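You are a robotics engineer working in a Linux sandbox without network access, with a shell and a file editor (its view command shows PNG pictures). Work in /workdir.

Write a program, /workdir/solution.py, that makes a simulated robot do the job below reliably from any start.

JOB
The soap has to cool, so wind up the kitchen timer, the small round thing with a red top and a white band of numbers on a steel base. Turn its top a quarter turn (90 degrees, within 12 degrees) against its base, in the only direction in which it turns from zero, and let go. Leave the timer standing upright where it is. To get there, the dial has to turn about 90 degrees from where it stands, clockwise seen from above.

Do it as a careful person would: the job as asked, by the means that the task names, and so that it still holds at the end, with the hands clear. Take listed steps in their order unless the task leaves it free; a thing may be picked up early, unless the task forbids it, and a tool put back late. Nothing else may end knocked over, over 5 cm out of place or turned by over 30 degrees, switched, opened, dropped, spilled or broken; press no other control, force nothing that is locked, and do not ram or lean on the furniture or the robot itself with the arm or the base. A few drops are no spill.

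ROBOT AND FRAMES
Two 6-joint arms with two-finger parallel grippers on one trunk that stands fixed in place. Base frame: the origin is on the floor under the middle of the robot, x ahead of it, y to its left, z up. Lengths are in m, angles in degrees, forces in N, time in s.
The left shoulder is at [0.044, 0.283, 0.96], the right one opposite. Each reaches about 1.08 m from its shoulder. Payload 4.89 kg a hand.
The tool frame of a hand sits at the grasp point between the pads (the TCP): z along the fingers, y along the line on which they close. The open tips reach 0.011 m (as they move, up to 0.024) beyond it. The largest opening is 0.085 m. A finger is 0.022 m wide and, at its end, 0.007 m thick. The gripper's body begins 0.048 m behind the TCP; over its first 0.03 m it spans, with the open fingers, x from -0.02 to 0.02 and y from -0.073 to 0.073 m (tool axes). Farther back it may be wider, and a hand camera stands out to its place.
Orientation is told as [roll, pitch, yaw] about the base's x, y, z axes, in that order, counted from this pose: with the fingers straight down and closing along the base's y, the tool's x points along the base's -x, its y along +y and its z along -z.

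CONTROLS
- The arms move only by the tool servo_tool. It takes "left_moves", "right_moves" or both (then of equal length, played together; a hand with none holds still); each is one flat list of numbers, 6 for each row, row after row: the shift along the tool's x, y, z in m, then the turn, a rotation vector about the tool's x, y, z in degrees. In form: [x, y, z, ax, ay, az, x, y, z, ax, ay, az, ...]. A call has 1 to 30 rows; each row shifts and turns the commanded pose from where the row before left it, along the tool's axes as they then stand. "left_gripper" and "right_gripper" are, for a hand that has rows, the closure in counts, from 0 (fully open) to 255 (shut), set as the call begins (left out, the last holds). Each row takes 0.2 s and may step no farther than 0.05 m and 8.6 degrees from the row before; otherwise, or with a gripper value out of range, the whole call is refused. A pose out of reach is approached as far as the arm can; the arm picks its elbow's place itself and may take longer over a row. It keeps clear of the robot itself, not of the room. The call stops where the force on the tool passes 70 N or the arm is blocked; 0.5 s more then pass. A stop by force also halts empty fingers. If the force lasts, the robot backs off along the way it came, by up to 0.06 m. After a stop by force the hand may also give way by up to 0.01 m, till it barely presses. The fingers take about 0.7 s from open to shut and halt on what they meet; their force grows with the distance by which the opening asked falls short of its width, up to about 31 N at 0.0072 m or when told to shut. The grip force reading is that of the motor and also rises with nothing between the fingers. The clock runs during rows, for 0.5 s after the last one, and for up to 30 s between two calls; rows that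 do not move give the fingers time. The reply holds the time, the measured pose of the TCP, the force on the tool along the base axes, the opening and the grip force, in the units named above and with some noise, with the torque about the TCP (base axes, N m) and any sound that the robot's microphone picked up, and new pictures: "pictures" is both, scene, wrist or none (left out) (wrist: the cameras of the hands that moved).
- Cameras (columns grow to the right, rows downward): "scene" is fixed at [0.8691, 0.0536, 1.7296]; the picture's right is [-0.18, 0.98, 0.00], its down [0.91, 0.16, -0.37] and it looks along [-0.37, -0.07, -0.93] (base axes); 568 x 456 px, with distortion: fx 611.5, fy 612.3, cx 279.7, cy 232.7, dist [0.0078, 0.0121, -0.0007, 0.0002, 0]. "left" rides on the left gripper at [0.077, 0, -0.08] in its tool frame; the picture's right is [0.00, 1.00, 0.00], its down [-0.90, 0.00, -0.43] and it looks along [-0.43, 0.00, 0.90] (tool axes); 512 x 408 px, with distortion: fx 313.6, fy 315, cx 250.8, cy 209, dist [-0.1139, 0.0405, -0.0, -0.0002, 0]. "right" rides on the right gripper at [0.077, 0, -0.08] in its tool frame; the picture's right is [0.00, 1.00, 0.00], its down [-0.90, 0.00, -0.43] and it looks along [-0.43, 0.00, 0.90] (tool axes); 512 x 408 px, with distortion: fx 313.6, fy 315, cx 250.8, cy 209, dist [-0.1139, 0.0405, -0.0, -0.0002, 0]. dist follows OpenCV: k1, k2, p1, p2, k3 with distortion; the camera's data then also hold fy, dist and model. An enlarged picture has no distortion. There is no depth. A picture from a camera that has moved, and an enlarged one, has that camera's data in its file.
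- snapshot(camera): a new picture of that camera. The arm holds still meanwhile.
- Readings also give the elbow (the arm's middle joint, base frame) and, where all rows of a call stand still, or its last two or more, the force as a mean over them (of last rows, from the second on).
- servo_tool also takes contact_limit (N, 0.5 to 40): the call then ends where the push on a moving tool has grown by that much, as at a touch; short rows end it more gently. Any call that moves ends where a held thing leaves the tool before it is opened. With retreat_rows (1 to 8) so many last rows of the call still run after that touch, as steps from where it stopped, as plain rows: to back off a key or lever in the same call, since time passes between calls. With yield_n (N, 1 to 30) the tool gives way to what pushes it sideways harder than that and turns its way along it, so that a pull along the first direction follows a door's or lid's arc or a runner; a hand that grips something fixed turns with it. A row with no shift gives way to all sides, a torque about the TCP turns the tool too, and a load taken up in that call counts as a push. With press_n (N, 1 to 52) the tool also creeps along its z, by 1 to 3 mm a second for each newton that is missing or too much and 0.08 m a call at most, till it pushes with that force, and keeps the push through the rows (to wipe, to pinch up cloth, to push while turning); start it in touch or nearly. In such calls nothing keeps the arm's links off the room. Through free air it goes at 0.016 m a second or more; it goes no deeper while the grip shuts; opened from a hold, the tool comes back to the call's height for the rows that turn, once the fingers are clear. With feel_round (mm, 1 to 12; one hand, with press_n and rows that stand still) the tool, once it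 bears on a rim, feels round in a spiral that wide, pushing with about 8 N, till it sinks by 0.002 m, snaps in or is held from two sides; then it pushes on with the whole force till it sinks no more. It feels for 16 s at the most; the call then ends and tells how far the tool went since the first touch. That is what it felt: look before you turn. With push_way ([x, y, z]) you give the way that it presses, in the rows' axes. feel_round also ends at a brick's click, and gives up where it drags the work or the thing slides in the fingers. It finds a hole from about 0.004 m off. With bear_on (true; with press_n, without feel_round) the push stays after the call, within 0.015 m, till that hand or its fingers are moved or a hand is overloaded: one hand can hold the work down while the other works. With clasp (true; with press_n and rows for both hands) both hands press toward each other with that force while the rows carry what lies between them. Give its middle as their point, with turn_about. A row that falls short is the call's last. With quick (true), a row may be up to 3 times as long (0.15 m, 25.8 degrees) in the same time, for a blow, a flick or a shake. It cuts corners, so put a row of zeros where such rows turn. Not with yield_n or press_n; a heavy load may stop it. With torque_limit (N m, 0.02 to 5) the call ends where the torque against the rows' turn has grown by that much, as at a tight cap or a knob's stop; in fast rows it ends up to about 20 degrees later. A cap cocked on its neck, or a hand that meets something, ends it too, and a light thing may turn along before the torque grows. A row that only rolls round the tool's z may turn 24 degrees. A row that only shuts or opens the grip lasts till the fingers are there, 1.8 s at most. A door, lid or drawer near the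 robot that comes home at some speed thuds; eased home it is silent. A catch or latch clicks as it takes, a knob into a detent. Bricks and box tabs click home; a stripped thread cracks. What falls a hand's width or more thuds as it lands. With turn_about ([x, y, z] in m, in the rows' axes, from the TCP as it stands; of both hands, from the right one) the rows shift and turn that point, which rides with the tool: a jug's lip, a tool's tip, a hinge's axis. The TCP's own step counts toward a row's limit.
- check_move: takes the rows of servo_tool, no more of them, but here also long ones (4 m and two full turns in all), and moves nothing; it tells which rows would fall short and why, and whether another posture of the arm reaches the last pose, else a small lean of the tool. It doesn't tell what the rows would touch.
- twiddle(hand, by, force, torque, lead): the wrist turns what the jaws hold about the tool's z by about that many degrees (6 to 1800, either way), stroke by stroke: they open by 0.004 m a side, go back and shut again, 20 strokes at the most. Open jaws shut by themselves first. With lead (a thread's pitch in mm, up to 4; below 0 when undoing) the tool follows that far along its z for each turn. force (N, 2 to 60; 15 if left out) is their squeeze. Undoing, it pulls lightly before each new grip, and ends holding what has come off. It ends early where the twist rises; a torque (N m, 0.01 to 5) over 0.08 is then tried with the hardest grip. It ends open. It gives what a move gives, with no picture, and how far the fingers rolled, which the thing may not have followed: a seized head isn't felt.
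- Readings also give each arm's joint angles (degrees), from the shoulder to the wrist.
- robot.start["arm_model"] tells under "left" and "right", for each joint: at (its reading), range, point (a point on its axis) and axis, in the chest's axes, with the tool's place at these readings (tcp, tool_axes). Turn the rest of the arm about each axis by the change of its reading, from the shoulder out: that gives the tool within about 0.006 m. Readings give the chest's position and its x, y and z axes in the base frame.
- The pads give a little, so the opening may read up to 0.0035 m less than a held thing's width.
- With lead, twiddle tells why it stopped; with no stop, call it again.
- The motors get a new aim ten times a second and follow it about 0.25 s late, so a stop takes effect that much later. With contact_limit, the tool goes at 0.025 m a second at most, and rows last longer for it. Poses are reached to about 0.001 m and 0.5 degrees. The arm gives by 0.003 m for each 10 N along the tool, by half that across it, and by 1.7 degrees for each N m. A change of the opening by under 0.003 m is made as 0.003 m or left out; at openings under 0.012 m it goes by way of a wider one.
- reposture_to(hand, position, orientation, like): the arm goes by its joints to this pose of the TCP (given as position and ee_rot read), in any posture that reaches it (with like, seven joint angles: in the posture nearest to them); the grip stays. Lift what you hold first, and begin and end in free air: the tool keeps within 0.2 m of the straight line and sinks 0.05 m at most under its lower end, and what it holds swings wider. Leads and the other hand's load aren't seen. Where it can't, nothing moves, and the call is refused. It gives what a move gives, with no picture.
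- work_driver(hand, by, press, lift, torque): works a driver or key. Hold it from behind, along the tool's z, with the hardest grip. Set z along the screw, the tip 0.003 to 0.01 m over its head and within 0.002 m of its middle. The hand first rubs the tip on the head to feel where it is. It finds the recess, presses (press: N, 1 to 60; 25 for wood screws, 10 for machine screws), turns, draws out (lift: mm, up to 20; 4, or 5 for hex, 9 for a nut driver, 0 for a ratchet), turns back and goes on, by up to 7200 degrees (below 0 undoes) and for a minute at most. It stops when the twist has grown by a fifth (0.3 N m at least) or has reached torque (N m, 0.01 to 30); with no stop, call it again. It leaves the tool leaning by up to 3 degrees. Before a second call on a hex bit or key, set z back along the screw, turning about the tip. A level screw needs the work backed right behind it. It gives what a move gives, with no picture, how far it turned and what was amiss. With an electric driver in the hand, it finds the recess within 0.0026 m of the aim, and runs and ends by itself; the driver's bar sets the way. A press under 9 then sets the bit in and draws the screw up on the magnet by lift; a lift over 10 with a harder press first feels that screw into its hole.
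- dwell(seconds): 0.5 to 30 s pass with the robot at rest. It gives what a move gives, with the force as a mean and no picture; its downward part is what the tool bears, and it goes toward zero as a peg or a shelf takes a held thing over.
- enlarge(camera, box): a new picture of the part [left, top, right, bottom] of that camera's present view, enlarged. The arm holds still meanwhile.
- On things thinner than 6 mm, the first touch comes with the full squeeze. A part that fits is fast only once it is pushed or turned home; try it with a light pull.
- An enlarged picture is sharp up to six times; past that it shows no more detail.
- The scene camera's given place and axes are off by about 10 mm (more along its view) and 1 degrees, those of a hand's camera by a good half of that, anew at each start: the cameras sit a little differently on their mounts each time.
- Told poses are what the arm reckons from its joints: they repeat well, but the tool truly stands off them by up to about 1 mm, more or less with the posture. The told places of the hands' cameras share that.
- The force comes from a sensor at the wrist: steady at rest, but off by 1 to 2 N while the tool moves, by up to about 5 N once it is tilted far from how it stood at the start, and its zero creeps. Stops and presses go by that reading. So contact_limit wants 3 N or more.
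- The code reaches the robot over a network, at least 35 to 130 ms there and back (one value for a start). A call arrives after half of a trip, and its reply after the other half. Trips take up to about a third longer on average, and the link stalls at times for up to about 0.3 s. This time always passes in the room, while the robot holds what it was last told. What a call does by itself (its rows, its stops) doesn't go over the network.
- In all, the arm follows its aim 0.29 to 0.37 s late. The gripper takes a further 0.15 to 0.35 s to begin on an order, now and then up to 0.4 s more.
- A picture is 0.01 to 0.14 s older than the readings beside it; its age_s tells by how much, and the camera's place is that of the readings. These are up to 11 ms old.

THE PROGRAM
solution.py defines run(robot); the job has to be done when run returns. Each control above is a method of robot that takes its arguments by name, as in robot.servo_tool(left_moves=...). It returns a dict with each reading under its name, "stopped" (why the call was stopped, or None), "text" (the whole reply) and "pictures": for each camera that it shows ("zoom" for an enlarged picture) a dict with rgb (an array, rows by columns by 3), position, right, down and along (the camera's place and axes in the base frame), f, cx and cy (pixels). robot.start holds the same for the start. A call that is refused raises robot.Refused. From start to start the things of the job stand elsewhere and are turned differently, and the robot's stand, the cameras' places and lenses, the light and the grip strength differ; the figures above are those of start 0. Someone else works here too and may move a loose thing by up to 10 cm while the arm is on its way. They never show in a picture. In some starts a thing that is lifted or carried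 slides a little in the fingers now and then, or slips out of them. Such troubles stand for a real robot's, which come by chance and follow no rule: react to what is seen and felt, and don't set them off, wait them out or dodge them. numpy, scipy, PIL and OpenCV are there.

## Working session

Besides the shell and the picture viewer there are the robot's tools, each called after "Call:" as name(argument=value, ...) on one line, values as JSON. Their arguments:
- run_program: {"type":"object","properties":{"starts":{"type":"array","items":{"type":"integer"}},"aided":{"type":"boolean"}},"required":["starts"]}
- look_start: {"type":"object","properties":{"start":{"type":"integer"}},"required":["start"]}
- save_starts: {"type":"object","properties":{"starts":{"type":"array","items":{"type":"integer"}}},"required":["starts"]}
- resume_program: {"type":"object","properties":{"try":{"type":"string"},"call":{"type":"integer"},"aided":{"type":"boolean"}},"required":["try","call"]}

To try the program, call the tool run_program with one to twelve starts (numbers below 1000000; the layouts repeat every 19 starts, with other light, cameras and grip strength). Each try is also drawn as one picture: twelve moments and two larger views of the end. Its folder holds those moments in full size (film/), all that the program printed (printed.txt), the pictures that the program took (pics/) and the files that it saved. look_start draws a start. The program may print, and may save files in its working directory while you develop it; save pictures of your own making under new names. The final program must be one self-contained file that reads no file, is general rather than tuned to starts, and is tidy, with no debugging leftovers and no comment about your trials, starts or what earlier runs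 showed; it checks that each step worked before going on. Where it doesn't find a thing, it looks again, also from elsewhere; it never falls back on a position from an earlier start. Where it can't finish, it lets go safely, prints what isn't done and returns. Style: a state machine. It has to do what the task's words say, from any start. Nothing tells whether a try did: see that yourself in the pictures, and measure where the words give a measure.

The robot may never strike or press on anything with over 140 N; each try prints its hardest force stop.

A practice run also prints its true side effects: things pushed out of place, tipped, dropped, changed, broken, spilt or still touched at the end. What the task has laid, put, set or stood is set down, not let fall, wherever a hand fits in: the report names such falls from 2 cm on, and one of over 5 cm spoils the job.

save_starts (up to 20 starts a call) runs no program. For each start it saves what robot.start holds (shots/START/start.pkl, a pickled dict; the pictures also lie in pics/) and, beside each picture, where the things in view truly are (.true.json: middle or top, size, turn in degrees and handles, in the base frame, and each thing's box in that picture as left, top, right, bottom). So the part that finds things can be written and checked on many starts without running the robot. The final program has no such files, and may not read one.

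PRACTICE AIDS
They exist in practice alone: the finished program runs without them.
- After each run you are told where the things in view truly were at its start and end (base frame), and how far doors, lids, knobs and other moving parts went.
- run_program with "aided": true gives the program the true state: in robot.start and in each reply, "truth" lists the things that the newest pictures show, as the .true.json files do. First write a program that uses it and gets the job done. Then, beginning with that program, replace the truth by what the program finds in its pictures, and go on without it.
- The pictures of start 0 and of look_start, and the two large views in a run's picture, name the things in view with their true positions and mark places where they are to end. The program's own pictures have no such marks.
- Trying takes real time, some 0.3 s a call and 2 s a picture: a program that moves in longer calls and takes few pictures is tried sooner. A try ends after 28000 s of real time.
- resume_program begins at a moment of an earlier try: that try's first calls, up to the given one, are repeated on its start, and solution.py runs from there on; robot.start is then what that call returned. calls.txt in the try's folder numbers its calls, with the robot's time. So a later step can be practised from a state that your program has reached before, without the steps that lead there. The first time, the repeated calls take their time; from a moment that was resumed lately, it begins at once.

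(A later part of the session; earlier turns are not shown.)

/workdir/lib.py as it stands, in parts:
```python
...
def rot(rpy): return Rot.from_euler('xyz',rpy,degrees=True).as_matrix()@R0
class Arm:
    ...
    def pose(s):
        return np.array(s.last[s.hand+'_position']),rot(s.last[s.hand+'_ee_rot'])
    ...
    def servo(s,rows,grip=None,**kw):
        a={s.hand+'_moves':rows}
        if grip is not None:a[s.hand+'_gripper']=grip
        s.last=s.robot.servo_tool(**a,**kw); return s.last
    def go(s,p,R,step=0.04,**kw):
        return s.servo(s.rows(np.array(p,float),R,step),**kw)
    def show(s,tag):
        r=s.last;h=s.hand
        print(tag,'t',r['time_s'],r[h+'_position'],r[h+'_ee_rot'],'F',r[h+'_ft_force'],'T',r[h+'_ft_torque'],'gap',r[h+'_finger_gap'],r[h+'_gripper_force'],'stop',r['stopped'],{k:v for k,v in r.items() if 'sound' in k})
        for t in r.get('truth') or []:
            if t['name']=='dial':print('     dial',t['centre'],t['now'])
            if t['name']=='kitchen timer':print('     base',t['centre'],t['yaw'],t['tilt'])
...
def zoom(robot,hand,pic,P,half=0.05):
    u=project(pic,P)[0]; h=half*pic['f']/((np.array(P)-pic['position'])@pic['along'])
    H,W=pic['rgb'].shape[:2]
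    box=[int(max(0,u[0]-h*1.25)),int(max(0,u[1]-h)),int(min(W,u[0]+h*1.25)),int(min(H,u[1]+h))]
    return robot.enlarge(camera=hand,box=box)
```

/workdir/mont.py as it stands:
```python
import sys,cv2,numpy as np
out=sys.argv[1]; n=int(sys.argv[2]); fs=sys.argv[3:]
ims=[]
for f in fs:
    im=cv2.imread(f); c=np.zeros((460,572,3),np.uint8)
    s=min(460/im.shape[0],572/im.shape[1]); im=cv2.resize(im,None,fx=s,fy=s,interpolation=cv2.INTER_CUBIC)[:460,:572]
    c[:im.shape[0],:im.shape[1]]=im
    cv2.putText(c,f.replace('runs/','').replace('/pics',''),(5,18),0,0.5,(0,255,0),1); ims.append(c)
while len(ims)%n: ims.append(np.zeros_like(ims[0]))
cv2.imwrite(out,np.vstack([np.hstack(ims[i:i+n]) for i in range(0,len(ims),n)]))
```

Call:
run_program(starts=[0], aided=true)

```text
start 0: the program ran to its end; ended at 110 s after 24 calls; force stops 0; side effects: none; picture: runs/003_start0/film.png
truly, at the start (base frame, m): dial middle [0.748, 0.021, 0.948], turned to 0.0 degrees (shut 0.0, open 355.0); kitchen timer middle [0.748, 0.021, 0.917], turned 16.0 degrees; kitchen scale tare button middle [0.974, 0.28, 0.919], slid to -0.0 (shut 0.0, open 0.002)
truly, at the end (base frame, m): dial middle [0.751, 0.022, 0.948], turned to 51.6 degrees (shut 0.0, open 355.0); kitchen timer middle [0.751, 0.022, 0.917], turned -28.0 degrees; glass measuring jug middle [1.071, -0.119, 0.954], turned 106.0 degrees; kitchen scale tare button middle [0.974, 0.28, 0.919], slid to -0.0 (shut 0.0, open 0.002); teaspoon middle [1.1, 0.175, 0.907], turned 5.0 degrees
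truly, parts that move: dial turns from 0 (shut) to 355 (open) degrees: 0 at the start, 0 to 58.5 on the way, 51.6 at the end; kitchen scale tare button slides from 0 (shut) to 2 (open) mm: -0 at the start, -0 to -0 on the way, -0 at the end
.749, 0.021, 0.917] -14.0 0
turn t 42.0 [0.75, 0.0211, 0.9503] [0.4, -0.4, -59.8] F [2.3, -2.3, 33.9] T [0.18, -0.43, 0.12] gap 0.0613 30.5 stop None {}
     dial [0.75, 0.022, 0.948] 58.4
     base [0.75, 0.022, 0.917] -28.0 0
    mean [0.88, -3.06, 34.75]
time_s: 42.0
left_position: [0.6123, 0.2211, 1.1197]
left_ee_rot: [0.0, -0.1, 0.0]
left_ft_force: [0.1, 0.0, -0.3]
left_mean force: [0.16, 0.05, -0.15]
left_ft_torque: [0.01, 0.01, 0.0]
left_finger_gap: 0.0851
left_gripper_force: 0.1
left_joint angles: [6.6, 10.9, 0.0, 81.4, 92.4, 90.0, 6.6]
left_elbow: [0.1389, 0.404, 1.3769]
right_position: [0.75, 0.0211, 0.9503]
right_ee_rot: [0.4, -0.4, -59.8]
right_ft_force: [2.3, -2.3, 33.9]
right_mean force: [0.88, -3.06, 34.75]
right_ft_torque: [0.18, -0.43, 0.12]
right_finger_gap: 0.0613
right_gripper_force: 30.5
right_joint angles: [23.3, 48.5, 0.0, 48.8, 97.7, 90.3, 83.1]
right_elbow: [0.35, -0.288, 1.241]
right joints allow a turn about the tool's z of: [90.0, -250.0]
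chest position: [-0.0006, -0.0001, 0.9599]
chest axes: [[1.0, 0.0, 0.0008], [0.0, 1.0, 0.0001], [-0.0008, -0.0001, 1.0]]
open t 45.4 [0.7509, 0.0217, 0.9506] [0.3, -0.4, -59.8] F [0.2, -0.1, 0.0] T [0.01, 0.05, 0.01] gap 0.0851 0.0 stop None {}
     dial [0.751, 0.022, 0.948] 58.0
     base [0.751, 0.022, 0.917] -28.0 0
up t 46.7 [0.7464, 0.02, 1.0403] [0.2, 0.2, -60.2] F [0.1, 0.0, -0.6] T [0.01, 0.02, 0.0] gap 0.0851 0.1 stop None {}
     dial [0.751, 0.022, 0.948] 57.9
     base [0.751, 0.022, 0.917] -28.0 0
wait t 78.3 [0.7462, 0.0201, 1.0404] [0.1, 0.2, -60.2] F [0.3, -0.1, -0.4] T [0.02, 0.05, 0.0] gap 0.0851 0.0 stop None {}
     dial [0.751, 0.022, 0.948] 54.7
     base [0.751, 0.022, 0.917] -28.0 0
p: 0.0851
right_gripper_force: 0.0
right_joint angles: [23.2, 47.4, 0.0, 37.5, 85.0, 89.8, 83.4]
right_elbow: [0.3447, -0.2901, 1.248]
right joints allow a turn about the tool's z of: [90.0, -250.0]
chest position: [0.0, 0.0001, 0.9601]
chest axes: [[1.0, 0.0, 0.0], [0.0, 1.0, 0.0], [0.0, 0.0, 1.0]]
wait t 109.8 [0.7462, 0.0201, 1.0404] [0.1, 0.2, -60.2] F [0.0, -0.2, -0.7] T [0.03, 0.0, 0.0] gap 0.0851 0.0 stop None {}
     dial [0.751, 0.022, 0.948] 51.6
     base [0.751, 0.022, 0.917] -28.0 0
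p: 0.0851
right_gripper_force: 0.0
right_joint angles: [23.2, 47.4, 0.0, 37.5, 85.0, 89.8, 83.4]
right_elbow: [0.3447, -0.2901, 1.248]
right joints allow a turn about the tool's z of: [90.0, -250.0]
chest position: [0.0, 0.0001, 0.9601]
chest axes: [[1.0, 0.0, 0.0], [0.0, 1.0, 0.0], [0.0, 0.0, 1.0]]
```

```bash
cd /workdir; cat $(ls -d runs/* | tail -1)/printed.txt | head -100
```

```text
above t 2.9 [0.7479, 0.021, 1.0491] [0.0, 0.2, 44.8] F [-0.1, 0.2, -0.4] T [0.0, -0.03, -0.01] gap 0.0851 0.3 stop None {}
     dial [0.748, 0.021, 0.948] 0.0
     base [0.748, 0.021, 0.917] 16.0 0
above t 4.1 [0.748, 0.0209, 1.0011] [0.0, 0.0, 45.3] F [-0.3, 0.0, 0.5] T [0.01, -0.02, 0.0] gap 0.0851 0.1 stop None {}
     dial [0.748, 0.021, 0.948] 0.0
     base [0.748, 0.021, 0.917] 16.0 0
down t 6.5 [0.7483, 0.0214, 0.957] [-0.3, -0.3, 44.7] F [0.2, 0.0, -0.1] T [-0.02, 0.04, 0.02] gap 0.0851 0.1 stop None {}
     dial [0.748, 0.021, 0.948] 0.0
     base [0.748, 0.021, 0.917] 16.0 0
grip t 9.1 [0.7483, 0.0214, 0.957] [-0.2, -0.3, 44.8] F [0.3, 0.1, 0.5] T [-0.1, 0.06, 0.02] gap 0.0616 30.2 stop None {}
     dial [0.748, 0.021, 0.948] 0.0
     base [0.748, 0.021, 0.917] 16.0 0
press 5 t 11.5 [0.7483, 0.0215, 0.957] [-0.2, -0.3, 44.8] F [0.9, -0.8, 5.2] T [-0.07, 0.18, 0.02] gap 0.0616 30.4 stop None {}
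     dial [0.748, 0.021, 0.948] 0.0
     base [0.748, 0.021, 0.917] 16.0 0
turn t 13.8 [0.7484, 0.0212, 0.957] [-0.2, -0.4, 30.0] F [0.8, -0.6, 3.8] T [0.04, 0.16, 0.01] gap 0.0616 30.3 stop None {}
     dial [0.748, 0.021, 0.948] 0.9
     base [0.748, 0.021, 0.917] 2.0 0
    mean [0.96, 0.0, 4.5]
press 10 t 16.2 [0.7487, 0.0213, 0.9569] [-0.2, -0.4, 30.0] F [-0.6, -1.4, 10.9] T [0.08, 0.33, 0.02] gap 0.0616 30.3 stop None {}
     dial [0.748, 0.021, 0.948] 0.9
     base [0.748, 0.021, 0.917] 2.0 0
turn t 18.5 [0.7487, 0.0215, 0.9569] [-0.1, -0.4, 14.8] F [0.2, 0.5, 10.4] T [-0.21, -0.07, 0.04] gap 0.0616 30.5 stop None {}
     dial [0.748, 0.021, 0.948] 6.7
     base [0.748, 0.021, 0.917] -7.0 0
    mean [0.73, -1.11, 10.52]
press 15 t 20.9 [0.7488, 0.0216, 0.9567] [-0.1, -0.6, 14.8] F [-0.6, 1.2, 13.7] T [-0.03, -0.2, -0.01] gap 0.0616 30.9 stop None {}
     dial [0.748, 0.021, 0.948] 6.7
     base [0.748, 0.021, 0.917] -7.0 0
turn t 23.2 [0.7494, 0.0216, 0.9564] [0.1, -0.5, 0.2] F [0.3, -3.0, 16.2] T [0.1, 0.16, -0.01] gap 0.0616 30.7 stop None {}
     dial [0.749, 0.021, 0.948] 14.9
     base [0.749, 0.021, 0.917] -14.0 0
    mean [1.17, -1.76, 14.65]
press 20 t 25.5 [0.7494, 0.0217, 0.956] [0.1, -0.6, -0.3] F [1.4, -0.7, 19.5] T [-0.49, 0.1, -0.06] gap 0.0616 30.7 stop None {}
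     dial [0.749, 0.021, 0.948] 15.2
     base [0.749, 0.021, 0.917] -14.0 0
turn t 27.9 [0.7493, 0.0214, 0.9556] [0.2, -0.5, -14.8] F [1.4, 0.2, 19.0] T [-0.38, 0.18, 0.05] gap 0.0613 30.8 stop None {}
     dial [0.749, 0.021, 0.948] 29.5
     base [0.749, 0.021, 0.917] -14.0 0
    mean [0.91, 0.03, 19.75]
press 25 t 30.2 [0.7492, 0.0214, 0.9554] [0.5, -0.6, -14.9] F [-1.2, -1.3, 26.0] T [-0.17, 0.0, 0.0] gap 0.0613 30.4 stop None {}
     dial [0.749, 0.021, 0.948] 29.5
     base [0.749, 0.021, 0.917] -14.0 0
turn t 32.6 [0.7491, 0.0213, 0.9552] [0.5, -0.8, -30.0] F [-1.0, -1.1, 25.2] T [-0.24, 0.24, 0.01] gap 0.0613 30.5 stop None {}
     dial [0.749, 0.021, 0.948] 44.3
     base [0.749, 0.021, 0.917] -14.0 0
    mean [-0.68, -1.07, 24.89]
press 30 t 35.0 [0.7491, 0.0214, 0.9551] [0.6, -0.9, -30.1] F [-1.3, -1.5, 29.5] T [-0.11, 0.11, 0.02] gap 0.0613 31.0 stop None {}
     dial [0.749, 0.021, 0.948] 44.4
     base [0.749, 0.021, 0.917] -14.0 0
turn t 37.3 [0.7492, 0.0213, 0.954] [0.5, -0.4, -44.8] F [-0.8, -1.7, 29.3] T [-0.12, 0.19, 0.13] gap 0.0613 30.8 stop None {}
     dial [0.749, 0.021, 0.948] 58.5
     base [0.749, 0.021, 0.917] -14.0 0
    mean [-1.12, -1.65, 29.51]
press 35 t 39.6 [0.7491, 0.0214, 0.9508] [0.5, -0.4, -45.0] F [-1.3, -1.4, 34.6] T [-0.3, 0.46, 0.0] gap 0.0613 30.1 stop None {}
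     dial [0.749, 0.021, 0.948] 58.3
     base [0.749, 0.021, 0.917] -14.0 0
turn t 42.0 [0.75, 0.0211, 0.9503] [0.4, -0.4, -59.8] F [2.3, -2.3, 33.9] T [0.18, -0.43, 0.12] gap 0.0613 30.5 stop None {}
     dial [0.75, 0.022, 0.948] 58.4
     base [0.75, 0.022, 0.917] -28.0 0
    mean [0.88, -3.06, 34.75]
time_s: 42.0
left_position: [0.6123, 0.2211, 1.1197]
left_ee_rot: [0.0, -0.1, 0.0]
left_ft_force: [0.1, 0.0, -0.3]
left_mean force: [0.16, 0.05, -0.15]
left_ft_torque: [0.01, 0.01, 0.0]
left_finger_gap: 0.0851
left_gripper_force: 0.1
left_joint angles: [6.6, 10.9, 0.0, 81.4, 92.4, 90.0, 6.6]
left_elbow: [0.1389, 0.404, 1.3769]
right_position: [0.75, 0.0211, 0.9503]
right_ee_rot: [0.4, -0.4, -59.8]
right_ft_force: [2.3, -2.3, 33.9]
right_mean force: [0.88, -3.06, 34.75]
right_ft_torque: [0.18, -0.43, 0.12]
right_finger_gap: 0.0613
right_gripper_force: 30.5
right_joint angles: [23.3, 48.5, 0.0, 48.8, 97.7, 90.3, 83.1]
right_elbow: [0.35, -0.288, 1.241]
right joints allow a turn about the tool's z of: [90.0, -250.0]
chest position: [-0.0006, -0.0001, 0.9599]
chest axes: [[1.0, 0.0, 0.0008], [0.0, 1.0, 0.0001], [-0.0008, -0.0001, 1.0]]
open t 45.4 [0.7509, 0.0217, 0.9506] [0.3, -0.4, -59.8] F [0.2, -0.1, 0.0] T [0.01, 0.05, 0.01] gap 0.0851 0.0 stop None {}
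     dial [0.751, 0.022, 0.948] 58.0
     base [0.751, 0.022, 0.917] -28.0 0
up t 46.7 [0.7464, 0.02, 1.0403] [0.2, 0.2, -60.2] F [0.1, 0.0, -0.6] T [0.01, 0.02, 0.0] gap 0.0851 0.1 stop None {}
     dial [0.751, 0.022, 0.948] 57.9
     base [0.751, 0.022, 0.917] -28.0 0
wait t 78.3 [0.7462, 0.0201, 1.0404] [0.1, 0.2, -60.2] F [0.3, -0.1, -0.4] T [0.02, 0.05, 0.0] gap 0.0851 0.0 stop None {}
     dial [0.751, 0.022, 0.948] 54.7
     base [0.751, 0.022, 0.917] -28.0 0
p: 0.0851
right_gripper_force: 0.0
right_joint angles: [23.2, 47.4, 0.0, 37.5, 85.0, 89.8, 83.4]
right_elbow: [0.3447, -0.2901, 1.248]
right joints allow a turn about the tool's z of: [90.0, -250.0]
chest position: [0.0, 0.0001, 0.9601]
chest axes: [[1.0, 0.0, 0.0], [0.0, 1.0, 0.0], [0.0, 0.0, 1.0]]
wait t 109.8 [0.7462, 0.0201, 1.0404] [0.1, 0.2, -60.2] F [0.0, -0.2, -0.7] T [0.03, 0.0, 0.0] gap 0.0851 0.0 stop None {}
```

```bash
cd /workdir; cat > exp3.py <<'E'
def T(r):
    d={t['name']:t for t in r['truth']}
    return d['dial'],d.get('kitchen timer',{})
def run(robot):
    c=np.array(T(robot.start)[0]['centre'])
    h=min(('left','right'),key=lambda h:abs(robot.start[h+'_position'][1]-c[1]))
    a=Arm(robot,h)
    x,y=c[:2]
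    r=a.go([x,y,1.05],rot([0,0,45]),pictures='wrist')
    x,y=T(r)[0]['centre'][:2]
    r=a.go([x,y,1.0],rot([0,0,45]),pictures='wrist')
    x,y=T(r)[0]['centre'][:2]
    r=a.go([x,y,0.959],rot([0,0,45]),step=0.01,contact_limit=5)
    r=a.servo([0]*6*6,grip=255);print(h,'gap',r[h+'_finger_gap'],r[h+'_gripper_force'])
    def sweep(Fs,tag):
        prev=T(a.last)[0]['now'];out=[]
        for F in Fs:
            r=a.servo([0]*6*7+[0,0,0,0,0,2.5]*4+[0]*12,press_n=F)
            n=T(r)[0]['now'];z=r[h+'_position'][2]
            out.append('%dN:%.1f z%.1f'%(F,n-prev,(z-0.9)*1000));prev=n
            if z<0.954:break
        print(tag,' | '.join(out))
    sweep((12,15,18,21,24,27,30,33,36),'A')
    r=a.servo([0]*6*6,grip=0)
    r=a.go([x,y,1.0],a.pose()[1])
    x,y=T(r)[0]['centre'][:2]
    r=a.go([x,y,0.995],rot([0,0,45]),grip=185)
    r=a.go([x,y,0.97],rot([0,0,45]),step=0.005,contact_limit=4,pictures='wrist');print('touch',r[h+'_position'],r[h+'_finger_gap'],r['stopped'])
    sweep((12,16,20,25,30,35,40,45),'C')
    r=a.servo([0]*6,pictures='wrist');print(r[h+'_finger_gap'])
    r=a.go([x,y,1.06],a.pose()[1])
E
cat lib.py exp3.py > solution.py
```

```text
(no output)
```

Call:
run_program(starts=[0,1,2,5,8,9,12,18], aided=true)

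```text
start 0: the program ran to its end; ended at 73 s after 26 calls; force stops 0; side effects: none; picture: runs/004_start0/film.png
truly, at the start (base frame, m): dial middle [0.748, 0.021, 0.948], turned to 0.0 degrees (shut 0.0, open 355.0); kitchen timer middle [0.748, 0.021, 0.917], turned 16.0 degrees; kitchen scale tare button middle [0.974, 0.28, 0.919], slid to -0.0 (shut 0.0, open 0.002)
truly, at the end (base frame, m): dial middle [0.75, 0.021, 0.948], turned to 122.6 degrees (shut 0.0, open 355.0); kitchen timer middle [0.75, 0.021, 0.917], turned -10.0 degrees
truly, parts that move: dial turns from 0 (shut) to 355 (open) degrees: 0 at the start, 0 to 122.9 on the way, 122.6 at the end; kitchen scale tare button slides from 0 (shut) to 2 (open) mm: -0 at the start, -0 to -0 on the way, -0 at the end
left gap 0.0616 30.5
A 12N:4.3 z59.4 | 15N:4.2 z59.2 | 18N:6.5 z58.7 | 21N:9.2 z58.3 | 24N:9.9 z58.1 | 27N:9.8 z57.9 | 30N:9.6 z56.8 | 33N:0.5 z50.9
touch [0.7504, 0.0196, 0.9862] 0.0235 stopped in row 4 (left hand): the force on the tool changed by as much as was asked; the commanded pose now lies on the row's line, as far along as the tool got
C 12N:2.3 z86.0 | 16N:10.0 z85.9 | 20N:9.8 z85.8 | 25N:9.0 z85.6 | 30N:9.7 z85.4 | 35N:9.6 z85.3 | 40N:9.9 z85.2 | 45N:9.5 z84.0
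0.0249

start 1: the program ran to its end; ended at 78 s after 27 calls; force stops 0; side effects: none; picture: runs/004_start1/film.png
truly, at the start (base frame, m): dial middle [0.732, -0.146, 0.948], turned to 0.0 degrees (shut 0.0, open 355.0); kitchen timer middle [0.732, -0.146, 0.917], turned 96.0 degrees; soap mould middle [0.955, -0.375, 0.914], turned -90.0 degrees; soap mould middle [0.955, -0.5, 0.914], turned -90.0 degrees; soap mould middle [1.055, -0.375, 0.914], turned -90.0 degrees; soap mould middle [1.055, -0.5, 0.914], turned -90.0 degrees
truly, at the end (base frame, m): dial middle [0.734, -0.147, 0.948], turned to 137.8 degrees (shut 0.0, open 355.0); kitchen timer middle [0.734, -0.147, 0.917], turned 73.0 degrees; glass measuring jug middle [1.021, -0.119, 0.954], turned 106.0 degrees; soap mould middle [0.955, -0.375, 0.914], turned -90.0 degrees; soap mould middle [0.955, -0.5, 0.914], turned -90.0 degrees; soap mould middle [1.055, -0.375, 0.914], turned -90.0 degrees; soap mould middle [1.055, -0.5, 0.914], turned -90.0 degrees
truly, parts that move: dial turns from 0 (shut) to 355 (open) degrees: 0 at the start, 0 to 138.1 on the way, 137.8 at the end
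left gap 0.0621 43.7
A 12N:3.8 z59.8 | 15N:4.2 z59.8 | 18N:3.5 z59.6 | 21N:3.5 z59.2 | 24N:7.7 z58.1 | 27N:10.1 z57.5 | 30N:10.1 z57.0 | 33N:9.9 z56.7 | 36N:9.9 z56.5
touch [0.7333, -0.1468, 0.9856] 0.0235 stopped in row 4 (left hand): the force on the tool changed by as much as was asked; the commanded pose now lies on the row's line, as far along as the tool got
C 12N:9.4 z85.5 | 16N:9.7 z85.4 | 20N:10.1 z85.3 | 25N:9.6 z85.4 | 30N:10.1 z85.4 | 35N:10.0 z85.4 | 40N:9.8 z85.3 | 45N:9.7 z85.3
0.0223

start 2: the program ran to its end; ended at 76 s after 27 calls; force stops 0; side effects: none; picture: runs/004_start2/film.png
truly, at the start (base frame, m): dial middle [0.727, -0.338, 0.948], turned to 0.0 degrees (shut 0.0, open 355.0); kitchen timer middle [0.727, -0.338, 0.917], turned 7.0 degrees
truly, at the end (base frame, m): dial middle [0.73, -0.338, 0.948], turned to 126.8 degrees (shut 0.0, open 355.0); kitchen timer middle [0.73, -0.338, 0.917], turned -28.0 degrees; soap mould middle [0.955, -0.425, 0.914], turned -90.0 degrees; soap mould middle [0.955, -0.55, 0.914], turned -90.0 degrees; glass measuring jug middle [1.021, -0.169, 0.954], turned 106.0 degrees
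truly, parts that move: dial turns from 0 (shut) to 355 (open) degrees: 0 at the start, 0 to 127.1 on the way, 126.8 at the end
right gap 0.0621 42.1
A 12N:4.0 z59.3 | 15N:5.1 z59.3 | 18N:2.4 z59.1 | 21N:2.8 z58.6 | 24N:3.8 z57.8 | 27N:9.6 z56.5 | 30N:9.7 z55.9 | 33N:9.8 z55.5 | 36N:10.0 z55.3
touch [0.7297, -0.3391, 0.9846] 0.0237 stopped in row 5 (right hand): the force on the tool changed by as much as was asked; the commanded pose now lies on the row's line, as far along as the tool got
C 12N:1.9 z84.4 | 16N:9.8 z84.2 | 20N:10.0 z84.1 | 25N:9.8 z84.1 | 30N:9.9 z84.2 | 35N:9.9 z84.3 | 40N:9.6 z84.3 | 45N:9.9 z84.2
0.0228

start 5: the program ran to its end; ended at 27 s after 13 calls; force stops 0; side effects: none; picture: runs/004_start5/film.png
truly, at the start (base frame, m): dial middle [0.739, 0.26, 0.948], turned to 0.0 degrees (shut 0.0, open 355.0); kitchen timer middle [0.739, 0.26, 0.917], turned 99.0 degrees
truly, at the end (base frame, m): dial middle [0.739, 0.26, 0.948], turned to 0.0 degrees (shut 0.0, open 355.0); kitchen timer middle [0.739, 0.26, 0.917], turned 99.0 degrees
truly, parts that move: dial turns from 0 (shut) to 355 (open) degrees: 0 at the start, 0 to 0 on the way, 0 at the end; kitchen scale tare button slides from 0 (shut) to 2 (open) mm: -0 at the start, -0 to -0 on the way, -0 at the end
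right gap 0.0 23.7
A 12N:0.0 z119.1 | 15N:0.0 z45.9
touch [0.6923, 0.2129, 0.9666] 0.0231 None
C 12N:0.0 z24.4
0.0237

start 8: the program ran to its end; ended at 62 s after 23 calls; force stops 0; side effects: none; picture: runs/004_start8/film.png
truly, at the start (base frame, m): dial middle [0.681, -0.212, 0.948], turned to 0.0 degrees (shut 0.0, open 355.0); kitchen timer middle [0.681, -0.212, 0.917], turned -143.0 degrees
truly, at the end (base frame, m): dial middle [0.677, -0.214, 0.948], turned to 107.6 degrees (shut 0.0, open 355.0); kitchen timer middle [0.677, -0.214, 0.917], turned -156.0 degrees
truly, parts that move: dial turns from 0 (shut) to 355 (open) degrees: 0 at the start, 0 to 107.9 on the way, 107.6 at the end
left gap 0.0612 22.7
A 12N:8.0 z58.9 | 15N:8.7 z58.6 | 18N:10.2 z57.8 | 21N:9.7 z55.8 | 24N:0.9 z51.4
touch [0.6792, -0.2101, 0.9866] 0.0231 stopped in row 3 (left hand): the force on the tool changed by as much as was asked; the commanded pose now lies on the row's line, as far along as the tool got
C 12N:6.9 z86.3 | 16N:9.2 z86.2 | 20N:10.1 z86.2 | 25N:9.3 z86.1 | 30N:9.7 z86.1 | 35N:9.6 z86.0 | 40N:9.1 z86.1 | 45N:8.7 z56.4
0.086

start 9: the program ran to its end; ended at 80 s after 27 calls; force stops 0; side effects: none; picture: runs/004_start9/film.png
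truly, at the start (base frame, m): dial middle [0.82, 0.217, 0.948], turned to 0.0 degrees (shut 0.0, open 355.0); kitchen timer middle [0.82, 0.217, 0.917], turned -68.0 degrees; kitchen scale tare button middle [0.924, 0.28, 0.919], slid to -0.0 (shut 0.0, open 0.002)
truly, at the end (base frame, m): dial middle [0.822, 0.21, 0.948], turned to 136.4 degrees (shut 0.0, open 355.0); kitchen timer middle [0.822, 0.21, 0.917], turned -87.0 degrees; kitchen scale tare button middle [0.924, 0.28, 0.919], slid to -0.0 (shut 0.0, open 0.002); kitchen scale middle [1.01, 0.335, 0.909], turned -90.0 degrees; teaspoon middle [1.05, 0.175, 0.907], turned 5.0 degrees
truly, parts that move: dial turns from 0 (shut) to 355 (open) degrees: 0 at the start, 0 to 136.6 on the way, 136.4 at the end; kitchen scale tare button slides from 0 (shut) to 2 (open) mm: -0 at the start, -0 to -0 on the way, -0 at the end
left gap 0.0616 33.8
A 12N:4.3 z59.5 | 15N:4.0 z59.2 | 18N:2.6 z58.7 | 21N:8.2 z57.5 | 24N:10.1 z56.7 | 27N:10.1 z56.5 | 30N:9.6 z56.3 | 33N:10.4 z55.8 | 36N:10.0 z51.4
touch [0.8138, 0.2079, 0.9858] 0.0236 stopped in row 4 (left hand): the force on the tool changed by as much as was asked; the commanded pose now lies on the row's line, as far along as the tool got
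C 12N:4.2 z85.6 | 16N:9.4 z85.4 | 20N:9.8 z85.3 | 25N:9.5 z85.2 | 30N:8.8 z85.1 | 35N:9.4 z85.0 | 40N:9.3 z82.2 | 45N:9.2 z85.0
0.0228

start 12: the program ran to its end; ended at 25 s after 13 calls; force stops 0; side effects: none; picture: runs/004_start12/film.png
truly, at the start (base frame, m): dial middle [0.911, 0.039, 0.948], turned to 0.0 degrees (shut 0.0, open 355.0)
truly, at the end (base frame, m): dial middle [0.911, 0.039, 0.948], turned to 0.0 degrees (shut 0.0, open 355.0); kitchen timer middle [0.911, 0.039, 0.917], turned 166.0 degrees; glass measuring jug middle [1.071, -0.119, 0.954], turned 106.0 degrees; kitchen scale tare button middle [0.974, 0.28, 0.919], slid to -0.0 (shut 0.0, open 0.002); teaspoon middle [1.1, 0.175, 0.907], turned 5.0 degrees; kitchen scale middle [1.06, 0.335, 0.909], turned -90.0 degrees
truly, parts that move: dial turns from 0 (shut) to 355 (open) degrees: 0 at the start, 0 to 0 on the way, 0 at the end; kitchen scale tare button slides from 0 (shut) to 2 (open) mm: -0 at the start, -0 to -0 on the way, -0 at the end
right gap 0.0 32.2
A 12N:0.0 z100.8 | 15N:0.0 z24.1
touch [0.8509, 0.007, 0.9535] 0.0231 None
C 12N:0.0 z24.5
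0.0231

start 18: the program ran to its end; ended at 26 s after 13 calls; force stops 0; side effects: none; picture: runs/004_start18/film.png
truly, at the start (base frame, m): dial middle [0.9, -0.096, 0.948], turned to 0.0 degrees (shut 0.0, open 355.0)
truly, at the end (base frame, m): dial middle [0.9, -0.096, 0.948], turned to 0.0 degrees (shut 0.0, open 355.0); kitchen timer middle [0.9, -0.096, 0.917], turned -178.0 degrees; kitchen scale tare button middle [1.024, 0.28, 0.919], slid to -0.0 (shut 0.0, open 0.002)
truly, parts that move: dial turns from 0 (shut) to 355 (open) degrees: 0 at the start, 0 to 0 on the way, 0 at the end; kitchen scale tare button slides from 0 (shut) to 2 (open) mm: -0 at the start, -0 to -0 on the way, -0 at the end
left gap 0.0 26.6
A 12N:0.0 z109.4 | 15N:0.0 z31.6
touch [0.8202, -0.0577, 0.9559] 0.0227 None
C 12N:0.0 z24.8
0.0238
```

```bash
cd /workdir; cat > kin.py <<'E'
import numpy as np, pickle
from scipy.spatial.transform import Rotation as Rot
from lib import rot
class Kin:
    def __init__(s,start,hand):
        m=start['arm_model'][hand]
        s.idx=[i for i,a in enumerate(m['axis']) if np.linalg.norm(a)>0.5]
        C=np.array(start['chest axes']).T;o=np.array(start['chest position'])
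        s.at=np.array(m['at'])[s.idx];s.rng=np.array(m['range'])[s.idx]
        s.pt=np.array(m['point'])[s.idx]@C.T+o;s.ax=np.array(m['axis'])[s.idx]@C.T
        s.ax/=np.linalg.norm(s.ax,axis=1)[:,None]
        s.tcp=C@m['tcp']+o;s.R=C@np.array(m['tool_axes']).T
    def fk(s,q):
        R=np.eye(3);t=np.zeros(3);P=[];A=[]
        Rs=Rot.from_rotvec(s.ax*np.radians(q-s.at)[:,None]).as_matrix()
        for p,a,Ri in zip(s.pt,s.ax,Rs):
            P.append(R@p+t);A.append(R@a)
            t=t+R@(p-Ri@p);R=R@Ri
        return R@s.tcp+t,R@s.R,np.array(P),np.array(A)
    def ik(s,p,R,q):
        q=q.copy()
        for i in range(60):
            pp,RR,P,A=s.fk(q)
            e=np.r_[p-pp,0.2*Rot.from_matrix(R@RR.T).as_rotvec()]
            if np.linalg.norm(e)<3e-4:return q
            J=np.c_[np.cross(A,pp-P),0.2*A].T
            d=np.degrees(J.T@np.linalg.solve(J@J.T+1e-5*np.eye(6),e))
            q=np.clip(q+d*min(1,15/np.abs(d).max()),s.rng[:,0],s.rng[:,1])
        return None
if __name__=='__main__':
    st=pickle.load(open('shots/0/start.pkl','rb'))
    k=Kin(st,'left')
    print(k.fk(k.at)[:2])
    for xy in [(0.68,0.2),(0.8,0.017),(0.86,0.16),(0.878,0.081),(0.911,0.039),(0.95,0),(1.01,0.0)]:
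        az=np.degrees(np.arctan2(xy[1]-0.42,xy[0]-0.06))
        print(xy,round(az),round(np.hypot(xy[1]-0.42,xy[0]-0.06),3))
        for tilt in (0,15,25,35,45,55):
            row=[]
            for h in (0.0,0.06):
              for d in (-70,-45,-20,0,20,45,70):
                R=rot([0,-tilt,az+d]);p=np.array([*xy,0.962+h])-0.024*R[:,2]
                q=k.ik(p,R,k.at)
                row.append('  - ' if q is None else '%4d'%q[2])
              row.append('|')
            print('   ',tilt,*row)
E
python3 kin.py
cat > exp4.py <<'E'
def T(r):
    d={t['name']:t for t in r['truth']}
    return d['dial'],d.get('kitchen timer',{})
def run(robot):
    c=np.array(T(robot.start)[0]['centre'])
    h='left' if c[1]>0 else 'right'
    a=Arm(robot,h)
    x,y=c[:2]
    R=rot([0,0,0]);r=a.go(np.array([x,y,1.04])+0.04*R[:,0],R,grip=170,pictures='wrist')
    print(robot.check_move(**{h+'_moves':[0,0,0.02,0,0,0,-0.3,0,0,0,0,0,0.3,0,0,0,0,0]}))
    print(robot.check_move(**{h+'_moves':[0,0,0.02,0,0,0]}))
    for yaw in (0,60,120,170,60,-60,-120):
        R=rot([0,0,yaw]);r=a.go(np.array([x,y,1.03])+0.04*R[:,0],R,pictures='wrist');a.show(yaw)
        zoom(robot,h,r['pictures'][h],[x,y,0.935],0.045)
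E
cat lib.py exp4.py > solution.py
```

```text
(array([0.61314424, 0.22127738, 1.1191    ]), array([[-9.9999992e-01,  6.0000000e-04,  7.0004000e-04],
       [ 6.0000000e-04,  9.9999992e-01,  1.9986000e-04],
       [-7.0000000e-04,  2.0000000e-04, -1.0000000e+00]]))
(0.68, 0.2) -20 0.658
    0   84   84   84   84   84   84   84 |   78   77   77   77   78   77   78 |
    15   88   94   98   99   98   95   89 |   82   88   92   93   92   89   84 |
    25   91  100  106  107  106  101   93 |   86   95  101  102  101   96   87 |
    35   94  106  113  115  113  106   96 |   88  101  109  111  109  102   91 |
    45   96  111  120  122  119  111   98 |   91  107  116  118  115  107   94 |
    55   97  116  125  126  123  114  100 |   93  112  122  124  120  111   97 |
(0.8, 0.017) -29 0.843
    0   34   34   34   34   34   34   34 |   21   22   21   21   21   21   22 |
    15   44   54   59   60   59   54   45 |   35   46   52   54   52   47   36 |
    25   50   63   71   72   70   63   51 |   42   57   65   67   65   58   44 |
    35   54   71   80   82   79   71   55 |   47   66   76   78   75   66   49 |
    45   58   77   87   89   86   76   59 |   52   74   84   86   83   73   54 |
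    55   61   82   92   94   90   79   62 |   56   79   89   92   88   77   58 |
(0.86, 0.16) -18 0.841
    0   35   35   35   35   35   35   35 |   22   22   23   23   23   23   22 |
    15   45   54   59   61   59   54   46 |   36   47   53   54   53   47   37 |
    25   50   64   71   73   71   64   51 |   42   58   66   67   66   58   44 |
    35   55   71   80   82   80   71   56 |   48   67   76   78   75   66   50 |
    45   58   78   87   89   86   76   59 |   53   74   84   86   83   73   55 |
    55   61   83   92   94   91   80   62 |   56   80   90   92   88   77   58 |
(0.878, 0.081) -23 0.885
    0   -    -    -    -    -    -    -  |   -    -    -    -    -    -    -  |
    15   25   39   46   48   46   40   27 |   -    29   38   40   38   30    8 |
    25   34   51   60   62   60   51   35 |   22   44   54   56   54   45   25 |
    35   40   60   70   72   70   60   41 |   31   55   66   68   65   55   34 |
    45   45   68   78   80   77   66   46 |   38   63   74   77   74   62   40 |
    55   48   73   83   85   81   70   49 |   43   70   81   83   79   67   45 |
(0.911, 0.039) -24 0.932
    0   -    -    -    -    -    -    -  |   -    -    -    -    -    -    -  |
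    15   -    10   26   28   26   11   -  |   -    -     6   13    6   -    -  |
    25   -    34   45   48   45   34   -  |   -    23   38   41   38   24   -  |
    35   13   46   58   60   57   46   16 |   -    40   53   56   52   39   -  |
    45   24   55   67   69   66   53   25 |    7   50   63   66   62   49   14 |
    55   30   61   72   75   71   57   31 |   21   58   70   72   68   54   24 |
(0.95, 0) -25 0.984
    0   -    -    -    -    -    -    -  |   -    -    -    -    -    -    -  |
    15   -    -    -    -    -    -    -  |   -    -    -    -    -    -    -  |
    25   -    -    21   25   20   -    -  |   -    -    -    10   -    -    -  |
    35   -    23   41   44   40   21   -  |   -     4   34   38   33   -    -  |
    45   -    37   52   55   51   34   -  |   -    30   48   51   47   27   -  |
    55   -    44   59   62   57   40   -  |   -    41   56   59   54   36   -  |
(1.01, 0.0) -24 1.039
    0   -    -    -    -    -    -    -  |   -    -    -    -    -    -    -  |
    15   -    -    -    -    -    -    -  |   -    -    -    -    -    -    -  |
    25   -    -    -    -    -    -    -  |   -    -    -    -    -    -    -  |
    35   -    -    -    14   -    -    -  |   -    -    -    -    -    -    -  |
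    45   -    -    31   35   28   -    -  |   -    -    24   29   21   -    -  |
    55   -    15   40   44   38   -    -  |   -    -    37   41   35   -    -  |
```

Call:
run_program(starts=[7], aided=true)

```text
start 7: the program ran to its end; ended at 21 s after 17 calls; force stops 0; side effects: none; picture: runs/005_start7/film.png
truly, at the start (base frame, m): dial middle [0.737, 0.277, 0.948], turned to 0.0 degrees (shut 0.0, open 355.0); kitchen timer middle [0.737, 0.277, 0.917], turned 111.0 degrees
truly, at the end (base frame, m): dial middle [0.737, 0.277, 0.948], turned to 0.0 degrees (shut 0.0, open 355.0); kitchen timer middle [0.737, 0.277, 0.917], turned 111.0 degrees
truly, parts that move: dial turns from 0 (shut) to 355 (open) degrees: 0 at the start, 0 to 0 on the way, 0 at the end; kitchen scale tare button slides from 0 (shut) to 2 (open) mm: -0 at the start, -0 to -0 on the way, -0 at the end
 0.934]}, {'name': 'kitchen scale tare button', 'centre': [0.974, 0.28, 0.919], 'handles': [[0.974, 0.28, 0.921]], 'moves': 'slides', 'axis': [0.0, 0.0, -1.0], 'now': -0.0, 'shut_open': [0.0, 0.002]}, {'name': 'kitchen scale', 'centre': [1.06, 0.335, 0.909], 'size': [0.17, 0.22, 0.018], 'yaw': -90.0, 'tilt': 0, 'foot_top_z': [0.9, 0.918]}], 'pictures': {}}
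{'stopped': None, 'text': 'every row is in reach', 'every row is in reach': '', 'truth': [{'name': 'dial', 'centre': [0.737, 0.277, 0.948], 'moves': 'turns', 'axis': [0.0, 0.0, -1.0], 'pivot': [0.737, 0.277, 0.939], 'now': 0.0, 'shut_open': [0.0, 355.0]}, {'name': 'kitchen timer', 'centre': [0.737, 0.277, 0.917], 'size': [0.062, 0.062, 0.034], 'yaw': 111.0, 'tilt': 0, 'foot_top_z': [0.9, 0.934]}, {'name': 'kitchen scale tare button', 'centre': [0.974, 0.28, 0.919], 'handles': [[0.974, 0.28, 0.921]], 'moves': 'slides', 'axis': [0.0, 0.0, -1.0], 'now': -0.0, 'shut_open': [0.0, 0.002]}, {'name': 'kitchen scale', 'centre': [1.06, 0.335, 0.909], 'size': [0.17, 0.22, 0.018], 'yaw': -90.0, 'tilt': 0, 'foot_top_z': [0.9, 0.918]}], 'pictures': {}}
0 t 3.6 [0.6973, 0.2765, 1.0307] [-0.4, -0.3, 0.0] F [0.5, 0.9, 0.4] T [-0.13, 0.07, 0.01] gap 0.0281 0.1 stop None {}
     dial [0.737, 0.277, 0.948] 0.0
     base [0.737, 0.277, 0.917] 111.0 0
60 t 6.0 [0.7165, 0.243, 1.0297] [0.2, -0.3, 60.2] F [-0.4, 0.1, -0.9] T [-0.04, -0.06, 0.01] gap 0.0281 0.1 stop None {}
     dial [0.737, 0.277, 0.948] 0.0
     base [0.737, 0.277, 0.917] 111.0 0
120 t 8.5 [0.7577, 0.2423, 1.0292] [0.3, 0.0, 120.1] F [0.1, 0.5, -0.2] T [-0.09, -0.01, -0.02] gap 0.0281 0.1 stop None {}
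     dial [0.737, 0.277, 0.948] 0.0
     base [0.737, 0.277, 0.917] 111.0 0
170 t 10.7 [0.7762, 0.27, 1.0304] [0.2, 0.1, 169.7] F [0.6, 0.4, -0.3] T [-0.08, 0.09, 0.0] gap 0.0281 0.0 stop None {}
     dial [0.737, 0.277, 0.948] 0.0
     base [0.737, 0.277, 0.917] 111.0 0
60 t 14.3 [0.7165, 0.2423, 1.0298] [-0.2, -0.2, 59.9] F [-0.2, 0.1, 0.2] T [0.0, -0.01, -0.02] gap 0.0281 0.0 stop None {}
     dial [0.737, 0.277, 0.948] 0.0
     base [0.737, 0.277, 0.917] 111.0 0
-60 t 18.2 [0.718, 0.3108, 1.0299] [-0.1, 0.4, -60.0] F [0.3, -0.5, 0.1] T [0.07, 0.05, -0.01] gap 0.0281 0.0 stop None {}
     dial [0.737, 0.277, 0.948] 0.0
     base [0.737, 0.277, 0.917] 111.0 0
-120 t 20.6 [0.7561, 0.3117, 1.0301] [0.1, -0.2, -120.1] F [-0.1, 0.2, -0.1] T [-0.07, -0.03, -0.01] gap 0.0281 0.1 stop None {}
     dial [0.737, 0.277, 0.948] 0.0
     base [0.737, 0.277, 0.917] 111.0 0
```

```bash
cd /workdir; P=runs/005_start7/pics; head -c 700 runs/005_start7/printed.txt; echo; ls $P | grep png | tr '\n' ' '; python3 mont.py m.png 3 $(ls $P/*_zoom.png) $(ls $P/*_left.png | sed -n '3p;6p')
```

```text
{'stopped': None, 'text': 'left hand would fall short: row 2, 3 (row 2: joint 3 at its end (1 is at the shoulder); short by 0.079 m and 0.0 degrees; another posture of the arm reaches the last pose)', 'left hand would fall short': 'row 2, 3 (row 2: joint 3 at its end (1 is at the shoulder); short by 0.079 m and 0.0 degrees; another posture of the arm reaches the last pose)', 'truth': [{'name': 'dial', 'centre': [0.737, 0.277, 0.948], 'moves': 'turns', 'axis': [0.0, 0.0, -1.0], 'pivot': [0.737, 0.277, 0.939], 'now': 0.0, 'shut_open': [0.0, 355.0]}, {'name': 'kitchen timer', 'centre': [0.737, 0.277, 0.917], 'size': [0.062, 0.062, 0.034], 'yaw': 111.0, 'tilt': 0, 'foot_top_z': [0.9, 0.934]}, {'
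000_left.png 000_right.png 000_scene.png 001_left.png 004_left.png 005_zoom.png 006_left.png 008_zoom.png 009_left.png 010_zoom.png 011_left.png 012_zoom.png 013_left.png 015_zoom.png 016_left.png 017_zoom.png 018_left.png 020_zoom.png 
```

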